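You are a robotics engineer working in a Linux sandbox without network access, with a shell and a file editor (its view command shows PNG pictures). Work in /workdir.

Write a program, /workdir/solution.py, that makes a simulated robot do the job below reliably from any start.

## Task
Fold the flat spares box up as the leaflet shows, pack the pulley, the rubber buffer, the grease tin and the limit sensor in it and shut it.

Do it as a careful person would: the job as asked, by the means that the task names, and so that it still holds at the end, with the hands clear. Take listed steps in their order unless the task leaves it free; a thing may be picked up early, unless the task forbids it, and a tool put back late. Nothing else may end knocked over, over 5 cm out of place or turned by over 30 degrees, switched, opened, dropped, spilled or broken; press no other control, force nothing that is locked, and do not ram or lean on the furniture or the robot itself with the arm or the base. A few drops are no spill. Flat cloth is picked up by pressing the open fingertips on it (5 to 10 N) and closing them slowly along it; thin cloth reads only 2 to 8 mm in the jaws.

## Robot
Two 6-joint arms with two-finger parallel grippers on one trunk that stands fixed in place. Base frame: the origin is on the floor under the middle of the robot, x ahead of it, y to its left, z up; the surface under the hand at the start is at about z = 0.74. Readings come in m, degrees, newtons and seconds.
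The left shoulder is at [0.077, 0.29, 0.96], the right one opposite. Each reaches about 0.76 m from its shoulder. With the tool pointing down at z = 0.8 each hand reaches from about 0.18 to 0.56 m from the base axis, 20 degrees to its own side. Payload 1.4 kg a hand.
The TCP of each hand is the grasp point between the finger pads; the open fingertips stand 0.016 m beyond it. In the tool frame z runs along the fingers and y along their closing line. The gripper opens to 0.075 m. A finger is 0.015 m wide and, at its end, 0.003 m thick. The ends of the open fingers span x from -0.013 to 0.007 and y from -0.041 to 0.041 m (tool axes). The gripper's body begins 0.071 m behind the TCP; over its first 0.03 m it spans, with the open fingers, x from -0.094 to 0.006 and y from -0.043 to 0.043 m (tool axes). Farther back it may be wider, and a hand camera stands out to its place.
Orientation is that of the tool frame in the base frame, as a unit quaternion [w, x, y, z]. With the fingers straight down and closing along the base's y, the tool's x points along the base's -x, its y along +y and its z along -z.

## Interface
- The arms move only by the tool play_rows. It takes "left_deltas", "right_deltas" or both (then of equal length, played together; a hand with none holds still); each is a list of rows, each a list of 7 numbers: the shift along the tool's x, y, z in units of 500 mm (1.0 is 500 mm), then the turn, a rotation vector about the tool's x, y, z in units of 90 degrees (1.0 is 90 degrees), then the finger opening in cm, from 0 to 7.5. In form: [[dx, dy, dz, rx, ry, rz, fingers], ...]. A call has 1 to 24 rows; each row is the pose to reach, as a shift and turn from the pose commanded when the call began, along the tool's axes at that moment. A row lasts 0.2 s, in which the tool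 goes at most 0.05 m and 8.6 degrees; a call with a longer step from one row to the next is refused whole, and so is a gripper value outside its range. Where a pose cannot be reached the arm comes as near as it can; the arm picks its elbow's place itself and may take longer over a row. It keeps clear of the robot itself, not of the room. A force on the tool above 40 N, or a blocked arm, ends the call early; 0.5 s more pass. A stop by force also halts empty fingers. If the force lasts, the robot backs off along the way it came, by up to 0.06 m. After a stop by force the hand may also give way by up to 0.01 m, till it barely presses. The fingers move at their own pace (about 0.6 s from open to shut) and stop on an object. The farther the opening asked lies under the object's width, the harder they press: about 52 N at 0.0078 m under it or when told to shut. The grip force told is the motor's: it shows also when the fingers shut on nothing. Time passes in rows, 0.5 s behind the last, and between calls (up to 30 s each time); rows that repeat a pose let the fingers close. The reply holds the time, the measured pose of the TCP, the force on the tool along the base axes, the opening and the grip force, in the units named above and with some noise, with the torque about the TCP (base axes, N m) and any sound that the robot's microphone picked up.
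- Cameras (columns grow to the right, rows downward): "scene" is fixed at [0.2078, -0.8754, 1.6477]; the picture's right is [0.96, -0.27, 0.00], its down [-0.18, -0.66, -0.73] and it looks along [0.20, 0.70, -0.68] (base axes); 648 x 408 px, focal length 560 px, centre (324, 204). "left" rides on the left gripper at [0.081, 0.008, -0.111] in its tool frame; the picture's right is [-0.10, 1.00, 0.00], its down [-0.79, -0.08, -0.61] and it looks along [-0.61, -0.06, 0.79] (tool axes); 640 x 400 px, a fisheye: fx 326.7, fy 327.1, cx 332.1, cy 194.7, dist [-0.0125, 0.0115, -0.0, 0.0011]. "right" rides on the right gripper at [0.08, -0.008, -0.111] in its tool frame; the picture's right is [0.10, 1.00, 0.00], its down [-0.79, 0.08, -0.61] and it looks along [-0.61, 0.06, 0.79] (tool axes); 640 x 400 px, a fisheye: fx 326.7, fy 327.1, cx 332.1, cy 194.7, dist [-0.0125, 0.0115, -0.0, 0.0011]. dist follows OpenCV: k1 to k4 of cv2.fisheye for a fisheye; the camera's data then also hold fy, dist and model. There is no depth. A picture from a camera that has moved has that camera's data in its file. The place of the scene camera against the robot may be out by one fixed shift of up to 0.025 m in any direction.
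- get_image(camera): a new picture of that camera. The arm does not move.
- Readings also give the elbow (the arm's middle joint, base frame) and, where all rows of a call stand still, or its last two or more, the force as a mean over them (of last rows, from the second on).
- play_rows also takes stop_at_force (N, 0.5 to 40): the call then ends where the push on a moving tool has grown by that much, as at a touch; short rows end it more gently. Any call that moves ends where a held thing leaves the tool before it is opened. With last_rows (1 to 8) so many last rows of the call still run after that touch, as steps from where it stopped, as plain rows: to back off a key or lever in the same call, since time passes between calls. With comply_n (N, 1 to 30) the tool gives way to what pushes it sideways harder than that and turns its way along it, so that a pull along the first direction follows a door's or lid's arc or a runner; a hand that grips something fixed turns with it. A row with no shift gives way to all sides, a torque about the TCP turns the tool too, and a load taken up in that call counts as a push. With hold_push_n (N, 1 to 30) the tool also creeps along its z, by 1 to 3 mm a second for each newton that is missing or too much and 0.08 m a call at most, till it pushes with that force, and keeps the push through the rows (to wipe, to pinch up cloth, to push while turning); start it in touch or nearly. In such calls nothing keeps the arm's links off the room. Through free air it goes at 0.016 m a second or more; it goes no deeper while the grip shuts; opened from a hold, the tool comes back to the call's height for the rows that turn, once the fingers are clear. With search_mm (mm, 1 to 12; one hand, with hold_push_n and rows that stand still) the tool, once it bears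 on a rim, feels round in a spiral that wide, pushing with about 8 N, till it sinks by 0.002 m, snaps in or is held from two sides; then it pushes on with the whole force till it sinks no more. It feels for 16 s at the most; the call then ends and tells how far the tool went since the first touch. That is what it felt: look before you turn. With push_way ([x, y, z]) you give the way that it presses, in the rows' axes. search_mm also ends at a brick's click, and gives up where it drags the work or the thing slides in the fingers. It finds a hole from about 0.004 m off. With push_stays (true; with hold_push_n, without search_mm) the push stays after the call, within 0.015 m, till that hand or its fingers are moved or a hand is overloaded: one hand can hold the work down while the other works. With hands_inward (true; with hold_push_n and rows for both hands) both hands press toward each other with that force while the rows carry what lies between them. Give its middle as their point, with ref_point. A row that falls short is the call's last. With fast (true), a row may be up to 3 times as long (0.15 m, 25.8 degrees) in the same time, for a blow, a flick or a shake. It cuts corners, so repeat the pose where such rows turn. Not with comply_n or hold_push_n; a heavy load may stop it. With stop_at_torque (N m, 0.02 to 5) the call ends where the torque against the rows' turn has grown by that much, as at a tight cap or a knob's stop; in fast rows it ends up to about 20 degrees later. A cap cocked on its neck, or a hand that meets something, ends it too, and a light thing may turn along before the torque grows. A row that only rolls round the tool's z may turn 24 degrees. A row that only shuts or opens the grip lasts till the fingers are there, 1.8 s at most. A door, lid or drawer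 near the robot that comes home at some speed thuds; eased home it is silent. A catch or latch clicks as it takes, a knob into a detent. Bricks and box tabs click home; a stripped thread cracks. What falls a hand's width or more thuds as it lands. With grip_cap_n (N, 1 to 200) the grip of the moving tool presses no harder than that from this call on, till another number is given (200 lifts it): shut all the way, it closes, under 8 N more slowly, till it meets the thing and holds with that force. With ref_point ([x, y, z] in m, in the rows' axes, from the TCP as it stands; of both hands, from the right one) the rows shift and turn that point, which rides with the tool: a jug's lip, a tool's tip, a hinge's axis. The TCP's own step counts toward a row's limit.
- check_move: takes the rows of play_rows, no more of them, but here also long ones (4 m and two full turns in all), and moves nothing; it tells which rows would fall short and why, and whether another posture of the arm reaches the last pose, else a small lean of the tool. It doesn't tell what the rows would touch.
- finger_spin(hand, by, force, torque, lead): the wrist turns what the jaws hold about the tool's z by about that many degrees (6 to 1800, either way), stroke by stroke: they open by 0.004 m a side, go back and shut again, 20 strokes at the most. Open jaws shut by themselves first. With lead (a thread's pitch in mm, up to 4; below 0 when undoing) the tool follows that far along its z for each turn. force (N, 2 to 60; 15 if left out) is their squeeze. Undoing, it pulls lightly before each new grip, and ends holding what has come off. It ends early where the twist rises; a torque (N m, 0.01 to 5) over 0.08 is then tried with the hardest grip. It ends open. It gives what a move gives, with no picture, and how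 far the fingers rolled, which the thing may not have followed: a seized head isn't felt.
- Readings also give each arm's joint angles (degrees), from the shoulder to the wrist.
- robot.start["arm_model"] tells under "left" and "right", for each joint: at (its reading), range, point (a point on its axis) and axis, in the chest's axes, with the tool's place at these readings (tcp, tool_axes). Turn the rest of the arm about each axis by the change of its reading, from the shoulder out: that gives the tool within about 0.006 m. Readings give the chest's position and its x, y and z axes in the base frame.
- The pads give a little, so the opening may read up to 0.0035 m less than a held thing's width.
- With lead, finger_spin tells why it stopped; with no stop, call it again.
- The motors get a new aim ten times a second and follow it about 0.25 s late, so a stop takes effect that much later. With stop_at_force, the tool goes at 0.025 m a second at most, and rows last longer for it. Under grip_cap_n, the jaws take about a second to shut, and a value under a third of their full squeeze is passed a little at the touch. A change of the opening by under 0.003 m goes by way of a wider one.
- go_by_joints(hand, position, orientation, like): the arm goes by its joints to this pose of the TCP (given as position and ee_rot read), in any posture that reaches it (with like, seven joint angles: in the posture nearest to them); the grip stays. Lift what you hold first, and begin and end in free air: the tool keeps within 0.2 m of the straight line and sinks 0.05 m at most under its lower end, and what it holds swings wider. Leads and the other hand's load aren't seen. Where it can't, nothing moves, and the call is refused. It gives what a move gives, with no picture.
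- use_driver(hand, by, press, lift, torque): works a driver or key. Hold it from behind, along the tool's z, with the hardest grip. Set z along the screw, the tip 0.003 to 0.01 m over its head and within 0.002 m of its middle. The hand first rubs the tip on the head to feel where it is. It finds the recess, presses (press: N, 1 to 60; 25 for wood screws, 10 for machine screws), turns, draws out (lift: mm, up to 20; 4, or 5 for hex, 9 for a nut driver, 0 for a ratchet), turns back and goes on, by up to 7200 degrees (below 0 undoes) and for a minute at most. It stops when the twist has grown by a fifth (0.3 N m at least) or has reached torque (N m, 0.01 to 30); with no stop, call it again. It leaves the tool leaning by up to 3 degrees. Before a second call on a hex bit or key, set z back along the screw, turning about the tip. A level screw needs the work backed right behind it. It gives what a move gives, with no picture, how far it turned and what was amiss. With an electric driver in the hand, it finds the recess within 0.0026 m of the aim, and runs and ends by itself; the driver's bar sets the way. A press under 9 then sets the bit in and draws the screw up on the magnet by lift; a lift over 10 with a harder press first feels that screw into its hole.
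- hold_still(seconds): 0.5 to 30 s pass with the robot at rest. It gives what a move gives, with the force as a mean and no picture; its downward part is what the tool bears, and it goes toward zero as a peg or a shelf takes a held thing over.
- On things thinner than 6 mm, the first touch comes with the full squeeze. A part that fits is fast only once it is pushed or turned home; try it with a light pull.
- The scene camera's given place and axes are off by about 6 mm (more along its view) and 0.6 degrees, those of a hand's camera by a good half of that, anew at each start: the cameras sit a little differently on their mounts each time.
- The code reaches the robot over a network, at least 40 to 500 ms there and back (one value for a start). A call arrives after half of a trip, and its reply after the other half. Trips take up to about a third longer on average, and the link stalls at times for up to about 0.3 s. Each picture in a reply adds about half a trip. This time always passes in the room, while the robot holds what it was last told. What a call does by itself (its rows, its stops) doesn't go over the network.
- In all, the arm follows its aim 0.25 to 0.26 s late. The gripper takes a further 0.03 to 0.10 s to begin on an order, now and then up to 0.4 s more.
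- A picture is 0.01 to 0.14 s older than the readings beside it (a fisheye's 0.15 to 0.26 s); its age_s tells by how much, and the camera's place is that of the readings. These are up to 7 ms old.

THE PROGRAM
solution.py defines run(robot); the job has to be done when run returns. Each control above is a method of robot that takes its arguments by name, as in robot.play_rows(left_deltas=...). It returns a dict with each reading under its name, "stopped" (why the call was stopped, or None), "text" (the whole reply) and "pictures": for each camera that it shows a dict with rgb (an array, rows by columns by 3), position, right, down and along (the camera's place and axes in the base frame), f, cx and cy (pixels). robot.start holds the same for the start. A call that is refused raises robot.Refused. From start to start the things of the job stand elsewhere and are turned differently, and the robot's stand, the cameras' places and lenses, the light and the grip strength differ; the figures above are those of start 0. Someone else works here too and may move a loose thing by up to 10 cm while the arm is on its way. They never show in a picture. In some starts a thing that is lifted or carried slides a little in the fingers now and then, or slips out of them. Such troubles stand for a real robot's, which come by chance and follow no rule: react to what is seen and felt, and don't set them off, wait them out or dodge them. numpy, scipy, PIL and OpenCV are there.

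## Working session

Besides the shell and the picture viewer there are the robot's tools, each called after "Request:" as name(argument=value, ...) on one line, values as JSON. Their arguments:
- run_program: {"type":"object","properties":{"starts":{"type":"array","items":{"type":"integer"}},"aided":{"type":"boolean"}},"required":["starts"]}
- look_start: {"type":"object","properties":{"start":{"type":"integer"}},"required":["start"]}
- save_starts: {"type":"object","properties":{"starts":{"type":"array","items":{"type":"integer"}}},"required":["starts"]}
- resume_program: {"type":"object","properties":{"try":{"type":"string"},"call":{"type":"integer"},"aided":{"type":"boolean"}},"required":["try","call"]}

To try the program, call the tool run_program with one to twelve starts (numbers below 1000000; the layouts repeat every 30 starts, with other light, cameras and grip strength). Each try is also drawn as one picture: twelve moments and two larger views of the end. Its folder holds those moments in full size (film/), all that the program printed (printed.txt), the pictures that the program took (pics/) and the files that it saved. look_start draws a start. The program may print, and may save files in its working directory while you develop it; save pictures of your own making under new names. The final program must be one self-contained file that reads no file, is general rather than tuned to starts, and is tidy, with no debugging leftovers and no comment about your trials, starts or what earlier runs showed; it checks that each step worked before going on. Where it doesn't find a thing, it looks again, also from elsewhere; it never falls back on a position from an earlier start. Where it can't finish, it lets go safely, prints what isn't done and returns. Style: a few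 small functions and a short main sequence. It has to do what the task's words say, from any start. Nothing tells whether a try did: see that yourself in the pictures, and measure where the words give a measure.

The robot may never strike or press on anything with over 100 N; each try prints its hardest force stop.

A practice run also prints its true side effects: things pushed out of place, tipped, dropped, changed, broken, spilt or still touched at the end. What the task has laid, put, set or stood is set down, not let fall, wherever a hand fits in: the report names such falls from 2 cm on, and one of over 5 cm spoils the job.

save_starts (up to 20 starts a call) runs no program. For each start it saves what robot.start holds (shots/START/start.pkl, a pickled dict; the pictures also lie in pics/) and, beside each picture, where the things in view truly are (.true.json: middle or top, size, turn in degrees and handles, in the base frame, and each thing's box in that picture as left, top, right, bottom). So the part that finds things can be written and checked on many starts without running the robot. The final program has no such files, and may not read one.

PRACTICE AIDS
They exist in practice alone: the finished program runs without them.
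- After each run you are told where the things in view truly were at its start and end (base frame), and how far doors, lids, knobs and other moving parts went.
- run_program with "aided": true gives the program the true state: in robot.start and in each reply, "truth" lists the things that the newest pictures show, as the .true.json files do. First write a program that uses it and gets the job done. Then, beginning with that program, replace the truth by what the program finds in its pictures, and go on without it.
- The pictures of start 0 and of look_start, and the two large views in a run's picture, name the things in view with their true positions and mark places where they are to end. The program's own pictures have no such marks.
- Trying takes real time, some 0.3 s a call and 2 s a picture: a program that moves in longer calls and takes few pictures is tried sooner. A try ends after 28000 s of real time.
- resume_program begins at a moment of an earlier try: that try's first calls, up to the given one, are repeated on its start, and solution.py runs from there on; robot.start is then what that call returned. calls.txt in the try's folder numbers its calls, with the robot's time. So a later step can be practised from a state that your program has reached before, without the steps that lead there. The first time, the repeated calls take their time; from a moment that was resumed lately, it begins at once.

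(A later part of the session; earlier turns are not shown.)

```bash
cd /workdir; ls; wc -l *.py; cat core.py
```

```text
__pycache__
cal.pkl
cal0.npy
coll.py
core.py
dev.py
exp.py
fit0.py
fit1.py
fit2.py
fit3.py
fit4.py
fit5.py
fit6.py
geo.py
items.py
lay.py
lib.py
mont.py
mounts.pkl
old
pics
runs
seq.py
sh2.sh
shots
show.sh
solution.py
start0
stiff.py
t1.py
t2.py
tips0.py
tips1.py
util.py
v
views.pkl
views2.pkl
   29 coll.py
  272 core.py
   67 dev.py
   39 exp.py
   58 fit0.py
   59 fit1.py
   42 fit2.py
   21 fit3.py
   11 fit4.py
   41 fit5.py
   15 fit6.py
   23 geo.py
   14 items.py
   14 lay.py
   99 lib.py
   18 mont.py
  340 seq.py
    6 solution.py
   11 stiff.py
   11 t1.py
   20 t2.py
   20 tips0.py
   57 tips1.py
   22 util.py
 1309 total
import re
from collections import namedtuple
import numpy as np
import cv2
from scipy.spatial.transform import Rotation

inv = np.linalg.inv
norm = np.linalg.norm


# ---------------------------------------------------------------- geometry

def pose(p=(0, 0, 0), R=None):
    T = np.eye(4)
    T[:3, 3] = p
    if R is not None:
        T[:3, :3] = R
    return T


def shift(x=0., y=0., z=0.):
    return pose((x, y, z))


def rotation(v):
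    return cv2.Rodrigues(np.asarray(v, float))[0]


def rotvec(R):
    return Rotation.from_matrix(R).as_rotvec()


def rx(degrees):
    return pose(R=rotation([np.radians(degrees), 0, 0]))


def ry(degrees):
    return pose(R=rotation([0, np.radians(degrees), 0]))


def rz(degrees):
    return pose(R=rotation([0, 0, np.radians(degrees)]))


def cos(degrees):
    return np.cos(np.radians(degrees))


def sin(degrees):
    return np.sin(np.radians(degrees))


def nudge(v):
    return pose(v[:3], rotation(v[3:]))


def apply(T, points):
    return np.asarray(points, float) @ T[:3, :3].T + T[:3, 3]


def between(A, B, s):
    turn = rotvec(A[:3, :3].T @ B[:3, :3])
    return pose(A[:3, 3] + s * (B[:3, 3] - A[:3, 3]), A[:3, :3] @ rotation(s * turn))


def steps(A, B, length, degrees):
    turn = np.degrees(norm(rotvec(A[:3, :3].T @ B[:3, :3])))
    return max(1, int(np.ceil(max(norm(A[:3, 3] - B[:3, 3]) / length, turn / degrees))))


DOWN = np.diag([-1., 1, -1, 1])
TIP = shift(z=.016)
TABLE = .74


# ---------------------------------------------------------------- the arms

STIFFNESS = np.array([250, 300, 300, 40, 12, 10.])    # N m / rad, of the joints' control
FLEX = np.array([0, .0006, .0005, .011, .014, 0])     # rad / N m, that the motors don't read
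FRICTION = np.radians([.06, .2, .1, .38, .6, .65])    # by how much each joint trails its command
JOINTS = [0, 1, 3, 4, 5, 6]

# Where the fingertips are to be, the finger opening, the force they are to exert, the least number of rows to take.
Way = namedtuple('Way', 'tip grip force rows', defaults=(0., np.zeros(3), 1))


class Arm:
    """Kinematics of one arm, with its errors: joint offsets, place of its foot, seat of its camera."""
    slack = np.zeros(6)

    def __init__(self, name, start):
        model, chest = start['arm_model'][name], np.array([0, 0, .96])
        self.name = name
        self.zero = np.radians(model['at'])[JOINTS]
        self.limits = np.radians(model['range'])[JOINTS]
        self.points = np.array(model['point'])[JOINTS] + chest
        self.axes = np.array(model['axis'])[JOINTS]
        self.axes /= norm(self.axes, axis=1)[:, None]
        u, _, v = np.linalg.svd(np.array(model['tool_axes']).T)
        self.tool = pose(model['tcp'] + chest, u @ v)
        self.errors = np.r_[np.zeros(18), FLEX]
        self.q, self.miss, self.in_step = self.zero, 0, True
        self.read(start)
        self.commanded = self.reading
        self.way = Way(self.tip(), self.width)

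    def read(self, reply):
        w, x, y, z = reply[self.name + '_ee_rot']
        self.reading = pose(reply[self.name + '_position'], Rotation.from_quat([x, y, z, w]).as_matrix())
        self.q = self.solve(self.reading, np.radians(reply[self.name + '_joint angles'])[JOINTS])[0]
        self.width = reply[self.name + '_grip_width']
        self.force = np.array(reply.get(self.name + '_mean force', reply[self.name + '_force']))

    def chain(self, q):
        """The tool's pose and Jacobian, and a point on each joint's axis."""
        T, points, axes = np.eye(4), np.zeros((6, 3)), np.zeros((6, 3))
        for i in range(6):
            points[i], axes[i] = apply(T, self.points[i]), T[:3, :3] @ self.axes[i]
            R = rotation(self.axes[i] * (q[i] - self.zero[i]))
            T = T @ pose(self.points[i] - R @ self.points[i], R)
        T = T @ self.tool
        return T, np.vstack([np.cross(axes, T[:3, 3] - points).T, axes.T]), points

    def solve(self, goal, q):
        weights = np.array([1, 1, 1, .2, .2, .2])
        for _ in range(60):
            T, J, _ = self.chain(q)
            miss = weights * np.r_[goal[:3, 3] - T[:3, 3], rotvec(goal[:3, :3] @ T[:3, :3].T)]
            if norm(miss) < 2e-5:
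                break
            J = J * weights[:, None]
            step = np.linalg.solve(J.T @ J + 1e-4 * np.eye(6), J.T @ miss)
            q = np.clip(q + step * min(1, .4 / abs(step).max()), self.limits[:, 0], self.limits[:, 1])
        return q, norm(miss)

    def gravity(self, q):
        T, J, p = self.chain(q)
        masses = [(1, (p[1] + p[2]) / 2, 1.47), (2, (p[2] + p[3]) / 2, .98), (3, (p[3] + p[4]) / 2, .47),
                  (4, p[5], .4), (5, apply(T, [-.04, 0, -.09]), .7)]
        torque = np.zeros(6)
        for last, place, mass in masses:
            moments = np.cross(place - p[:last + 1], [0, 0, -9.81 * mass])
            torque[:last + 1] += (J[3:].T[:last + 1] * moments).sum(1)
        return torque

    def foot(self, errors):
        return pose(self.points[0]) @ nudge(errors[6:12]) @ pose(-self.points[0])

    def tip(self):
        """Where the unloaded fingertips truly are."""
        q = self.q + self.errors[:6] + self.errors[18:] * self.gravity(self.q)
        return self.foot(self.errors) @ self.chain(q)[0] @ TIP

    def command(self, way, q):
        """The pose to command so that the fingertips get to the way point and push with its force."""
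        before = q
        q, miss = self.solve(inv(self.foot(self.errors)) @ way.tip @ inv(TIP), q)
        self.slack = np.clip(self.slack + 4 * (q - before), -FRICTION, FRICTION)
        T, J, _ = self.chain(q)
        torque = J.T @ np.r_[way.force, np.cross(T[:3, :3] @ TIP[:3, 3], way.force)]
        lead = self.slack + torque * (1 / STIFFNESS + FLEX) - self.errors[:6] - self.errors[18:] * self.gravity(q)
        self.miss = max(self.miss, miss)
        return self.chain(np.clip(q + lead, self.limits[:, 0] + .02, self.limits[:, 1] - .02))[0], q

    def delta(self, T, grip):
        D = inv(self.commanded) @ T
        return np.r_[D[:3, 3] / .5, rotvec(D[:3, :3]) / (np.pi / 2), np.clip(grip * 100, 0, 7.5)].tolist()

    def rows(self, ways, speed):
        """The way points as poses to command, one for each row, with their finger openings."""
        rows, last, before = [], self.way, self.commanded
        q = self.solve(inv(self.foot(self.errors)) @ last.tip @ inv(TIP), self.q)[0]
        for way in ways:
            n = max(way.rows, steps(last.tip, way.tip, speed * .2, 8))
            for s in np.arange(1, n + 1) / n:
                force = (1 - s) * np.asarray(last.force) + s * np.asarray(way.force)
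                T, q = self.command(Way(between(last.tip, way.tip, s), 0, force), q)
                m = steps(before, T, .048, 8.4)
                rows += [(between(before, T, (k + 1) / m), (1 - s) * last.grip + s * way.grip) for k in range(m)]
                before = T
            last = way
        self.way = last
        return rows


class Body:
    """Both arms."""

    def __init__(self, robot):
        self.robot, self.reply = robot, robot.start
        self.left, self.right = Arm('left', robot.start), Arm('right', robot.start)

    def move(self, plans, speed=.2, settle=0, **options):
        """Takes the arms through their way points together. Tells whether they got to the end."""
        paths = {arm: arm.rows(ways, speed) for arm, ways in plans.items()}
        length = max(map(len, paths.values())) + settle
        done = shortfalls = 0
        while done < length:
            parts = {arm: (path + path[-1:] * length)[done:min(done + 24, length)] for arm, path in paths.items()}
            deltas = {arm.name + '_deltas': [arm.delta(*row) for row in part] for arm, part in parts.items()}
            self.note(self.robot.play_rows(**deltas, **options))
            short = re.search(r'out of reach[^:]*: row (\d+)', self.reply['text'])
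            played = int(short[1]) if short else min(24, length - done)
            done, shortfalls = done + played, shortfalls + bool(short)
            for arm, part in parts.items():
                arm.commanded = part[played - 1][0]
                arm.in_step &= arm.name + ' hand out of reach' not in self.reply['text']
            if self.reply['stopped'] or shortfalls > 2:
                for arm in paths:
                    arm.commanded, arm.way, arm.in_step = arm.reading, Way(arm.tip(), arm.way.grip), False
                return False
        return True

    def hover(self, arm, ways, **options):
        """A move that ends in free air. Rows are relative, so after a shortfall the pose is given once in full."""
        self.move({arm: ways}, settle=1, **options)
        if not arm.in_step:
            T, q = arm.command(ways[-1], arm.q)
            x, y, z, w = Rotation.from_matrix(T[:3, :3]).as_quat()
            try:
                self.note(self.robot.go_by_joints(hand=arm.name, position=T[:3, 3].tolist(), orientation=[w, x, y, z],
                                                  like=np.insert(np.degrees(q), 2, 0).tolist()))
            except self.robot.Refused:
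                return
            arm.commanded, arm.way, arm.in_step = T, ways[-1], True

    def note(self, reply):
        self.reply = reply
        self.left.read(reply)
        self.right.read(reply)


# ---------------------------------------------------------------- the box

CARD = .0026

# In the flat blank's frame: x across it, y toward the front wall. name: parent, middle of the crease, heading, length.
PANELS = {
    'far side': ('base', (.0715, 0), 0, .0472),
    'near side': ('base', (-.0715, 0), 180, .0472),
    'far front ear': ('far side', (.0955, .0732), 90, .0606),
    'near front ear': ('near side', (-.0955, .0732), 90, .0606),
    'far back ear': ('far side', (.0955, -.0732), -90, .0545),
    'near back ear': ('near side', (-.0955, -.0732), -90, .0545),
    'front wall': ('base', (0, .0765), 90, .0471),
    'wall top': ('front wall', (0, .1236), 90, .0069),
    'inner wall': ('wall top', (0, .1305), 90, .0458),
    'back wall': ('base', (0, -.0765), -90, .0471),
    'lid': ('back wall', (0, -.1236), -90, .143),
    'flap': ('lid', (0, -.2666), -90, .0385),
    'far wing': ('lid', (.067, -.1953), 0, .0392),
    'near wing': ('lid', (-.067, -.1953), 180, .0392),
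}
CREASES = {name: shift(*at, CARD / 2) @ rz(heading - 90) for name, (_, at, heading, _) in PANELS.items()}


def folded(angles):
    """For each panel, the motion that takes it from the flat blank to where these angles put it."""
    motions = {'base': np.eye(4)}
    for name, (parent, *_) in PANELS.items():
        motions[name] = motions[parent] @ CREASES[name] @ rx(angles[name]) @ inv(CREASES[name])
    return motions


class Box:
    def __init__(self):
        self.pose = np.eye(4)
        self.angles = dict.fromkeys(PANELS, 0.)

    def crease(self, name):
        """A frame with x along the crease, y along the panel when unfolded and z the way it folds."""
        return self.pose @ folded(self.angles)[PANELS[name][0]] @ CREASES[name]
```

```bash
cd /workdir; cat dev.py; cat coll.py
```

```text
from core import *
import coll
import pickle
from scipy.optimize import least_squares
np.set_printoptions(formatter={'float':lambda v:f'{v:.1f}'},linewidth=200)
NAMES={k:'flat spares box '+k.replace('far','left').replace('near','right').replace('wing','lid wing').replace('flap','lid flap') for k in PANELS}
SHORT={k:''.join(w[0] for w in k.split()).upper() if ' ' in k else k for k in PANELS}
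SHORT.update({'front wall':'front','far wing':'Fwing','near wing':'Nwing','back wall':'back','inner wall':'inner','wall top':'top'})
def true_state(truth,box):
    th={t['name']:t for t in truth}
    for k,n in NAMES.items():
        if n in th: box.angles[k]=th[n]['now']
    seen=[k for k,n in NAMES.items() if n in th]
    if not seen: return
    free=[k for k in ('back wall','lid') if k not in seen and any(c in seen for c in ('flap','far wing','near wing')+(('lid',) if k!='lid' else ()))]
    def state(v):
        a=dict(box.angles); a.update(zip(free,v[3:])); return shift(v[0],v[1],TABLE)@rz(v[2]),a
    x0=np.r_[box.pose[:2,3],np.degrees(np.arctan2(box.pose[1,0],box.pose[0,0])),[box.angles[k] for k in free]]
    if 'flat spares box' in th: x0[:3]=*th['flat spares box']['centre'][:2],(th['flat spares box']['yaw']+360)%360-180
    def res(v):
        P,a=state(v); m=folded(a)
        r=[apply(P@m[PANELS[k][0]],CREASES[k][:3,3])-th[NAMES[k]]['pivot'] for k in seen]
        if 'flat spares box' in th: r.append(v[:2]-th['flat spares box']['centre'][:2])
        return np.r_[np.concatenate(r),(v-x0)*1e-5]
    box.pose,box.angles=state(least_squares(res,x0,x_scale=[.01,.01,5]+[10]*len(free)).x)
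class Dev(Body):
    def __init__(s,robot,st):
        super().__init__(robot); s.out=open('out.txt','w'); s.box=Box(); s.calls=0
        cal=pickle.load(open('/workdir/cal.pkl','rb'))
        for a in (s.left,s.right):
            c=cal[st,a.name]; a.errors[:]=np.r_[c['dq'],c['t'],c['r'],c['mount'],c['c']]; a.way=Way(a.tip(),a.width)
        true_state(robot.start['truth'],s.box)
        np.set_printoptions(formatter={'float':lambda v:f'{v:.1f}'},linewidth=200)
    def note(s,reply):
        super().note(reply); s.calls+=1
        t=coll.gap(*[coll.spheres(a,a.q+a.errors[:6]+a.errors[18:]*a.gravity(a.q),a.width) for a in (s.left,s.right)])
        r=coll.gap(*[coll.spheres(a,a.q,a.width,False) for a in (s.left,s.right)])
        if min(t[0],r[0])<.025: print(f'   ~ {s.calls} gap true {t[0]*1000:.0f} {t[1]} read {r[0]*1000:.0f} {r[1]}',file=s.out)
        for l in reply['text'].split('\n'):
            if l.strip() and 'joints allow' not in l and not l.startswith(('t:','left_','right_','chest','stops so')): print('   !',s.calls,l[:200],file=s.out)
    def look(s,cam='scene'):
        r=s.robot.get_image(camera=cam); s.calls+=1; true_state(r['truth'],s.box); s.reply['truth']=r['truth']
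    def say(s,tag,arm=None):
        b=Box(); b.angles=dict(s.box.angles); b.pose=s.box.pose; true_state(s.reply['truth'],b)
        th={t['name']:t for t in s.reply['truth']}
        extra=[]
        a='' if arm is None else f"{apply(inv(b.pose),arm.tip()[:3,3])*1000} w{arm.width*1000:.1f} g{s.reply[arm.name+'_grip_force']:.0f} F{arm.force}"
        ang=' '.join(f'{SHORT[k]}={v:.0f}' for k,v in b.angles.items() if abs(v)>1.5 and (NAMES[k] in th or k in ('back wall','lid')))
        tl=th.get('flat spares box',{}).get('tilt',0)
        for m in (s.left,s.right):
            if m.miss>1e-3: extra.append(f'MISS {m.name} {m.miss:.3f}')
            m.miss=0
        print(s.calls,tag,a,ang,f"B{b.pose[:2,3]*1000} {np.degrees(np.arctan2(b.pose[1,0],b.pose[0,0])):.1f}",f't{tl}' if tl else '',*extra,file=s.out,flush=True)
    def save(s,tag):
        pickle.dump((s.left,s.right,s.box,s.calls),open(tag+'.pkl','wb')); print('SAVE',tag,s.calls,file=s.out,flush=True)
def resumed(robot,run,tag):
    s=Dev.__new__(Dev); s.robot=robot; s.reply=robot.start; s.out=open('out.txt','w')
    s.left,s.right,s.box,s.calls=pickle.load(open(f'/workdir/runs/{run}/{tag}.pkl','rb')); s.reply.setdefault('truth',[]); return s
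def which(robot):
    p=[t for t in robot.start['truth'] if t['name']=='pulley'][0]['centre']
    return min(((7,(.607,.163)),(18,(.601,.005)),(26,(.55,.185))),key=lambda a:np.hypot(a[1][0]-p[0],a[1][1]-p[1]))[0]
def guarded(f):
    import traceback
    def run(robot):
        try: f(robot)
        except Exception: print(traceback.format_exc()[-400:])
    return run
from core import *
def spheres(arm,q,w,true=True):
    T,J,p=arm.chain(q); ax=J[3:].T
    S=[]
    def add(P,r,n): S.append((*P,r,n))
    for s in (1,-1):
        for x,y,z,r in ((-.003,.002,.010,.005),(-.007,.004,-.012,.011),(-.014,.007,-.04,.017),(-.04,.004,-.058,.016)): add(apply(T,(x,s*min(w/2+y,.04),z)),r,0)
    for x in (-.079,-.044,-.009):
        for y in (-.031,0,.031): add(apply(T,(x,y,-.086)),.019,1)
    for z in (-.12,-.145,-.17): add(apply(T,(-.043,0,z)),.031,2)
    for x in (.005,.025,.045,.065): add(apply(T,(x,0,-.122)),.009,3)
    add(apply(T,(.086,0,-.118)),.02,3)
    add(p[4],.034,4); add(p[4]+.015*ax[4],.034,4); add((p[3]+p[5])/2,.036,4)
    for s in (-.012,.012): add(p[3]+s*ax[3],.036,5)
    d=p[3]-p[2]; n=np.cross(ax[2],d/norm(d)); n*=np.sign(n[2]); 
    for s in np.linspace(0,.9,8): add(p[3]-s*d+n*.06*s*1.0,.034,5)
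    add(p[2],.052,6)
    for s in np.linspace(0,.9,7): add(p[1]+s*(p[2]-p[1]),.037,7)
    S=np.array(S)
    if true: S[:,:3]=apply(arm.foot(arm.errors),S[:,:3])
    return S
PART='finger body motor camera wrist forearm elbow upper'.split()
def gap(A,B):
    D=norm(A[:,None,:3]-B[None,:,:3],axis=2)-A[:,None,3]-B[None,:,3]
    i,j=np.unravel_index(D.argmin(),D.shape); return D[i,j],PART[int(A[i,4])]+'/'+PART[int(B[j,4])]
def true_q(arm,tip,q=None): return arm.solve(inv(arm.foot(arm.errors))@tip@inv(TIP),arm.q if q is None else q)
def pair(b,L,R):
    ql,ml=true_q(b.left,L.tip); qr,mr=true_q(b.right,R.tip)
    return gap(spheres(b.left,ql,L.grip),spheres(b.right,qr,R.grip)),ml,mr
```

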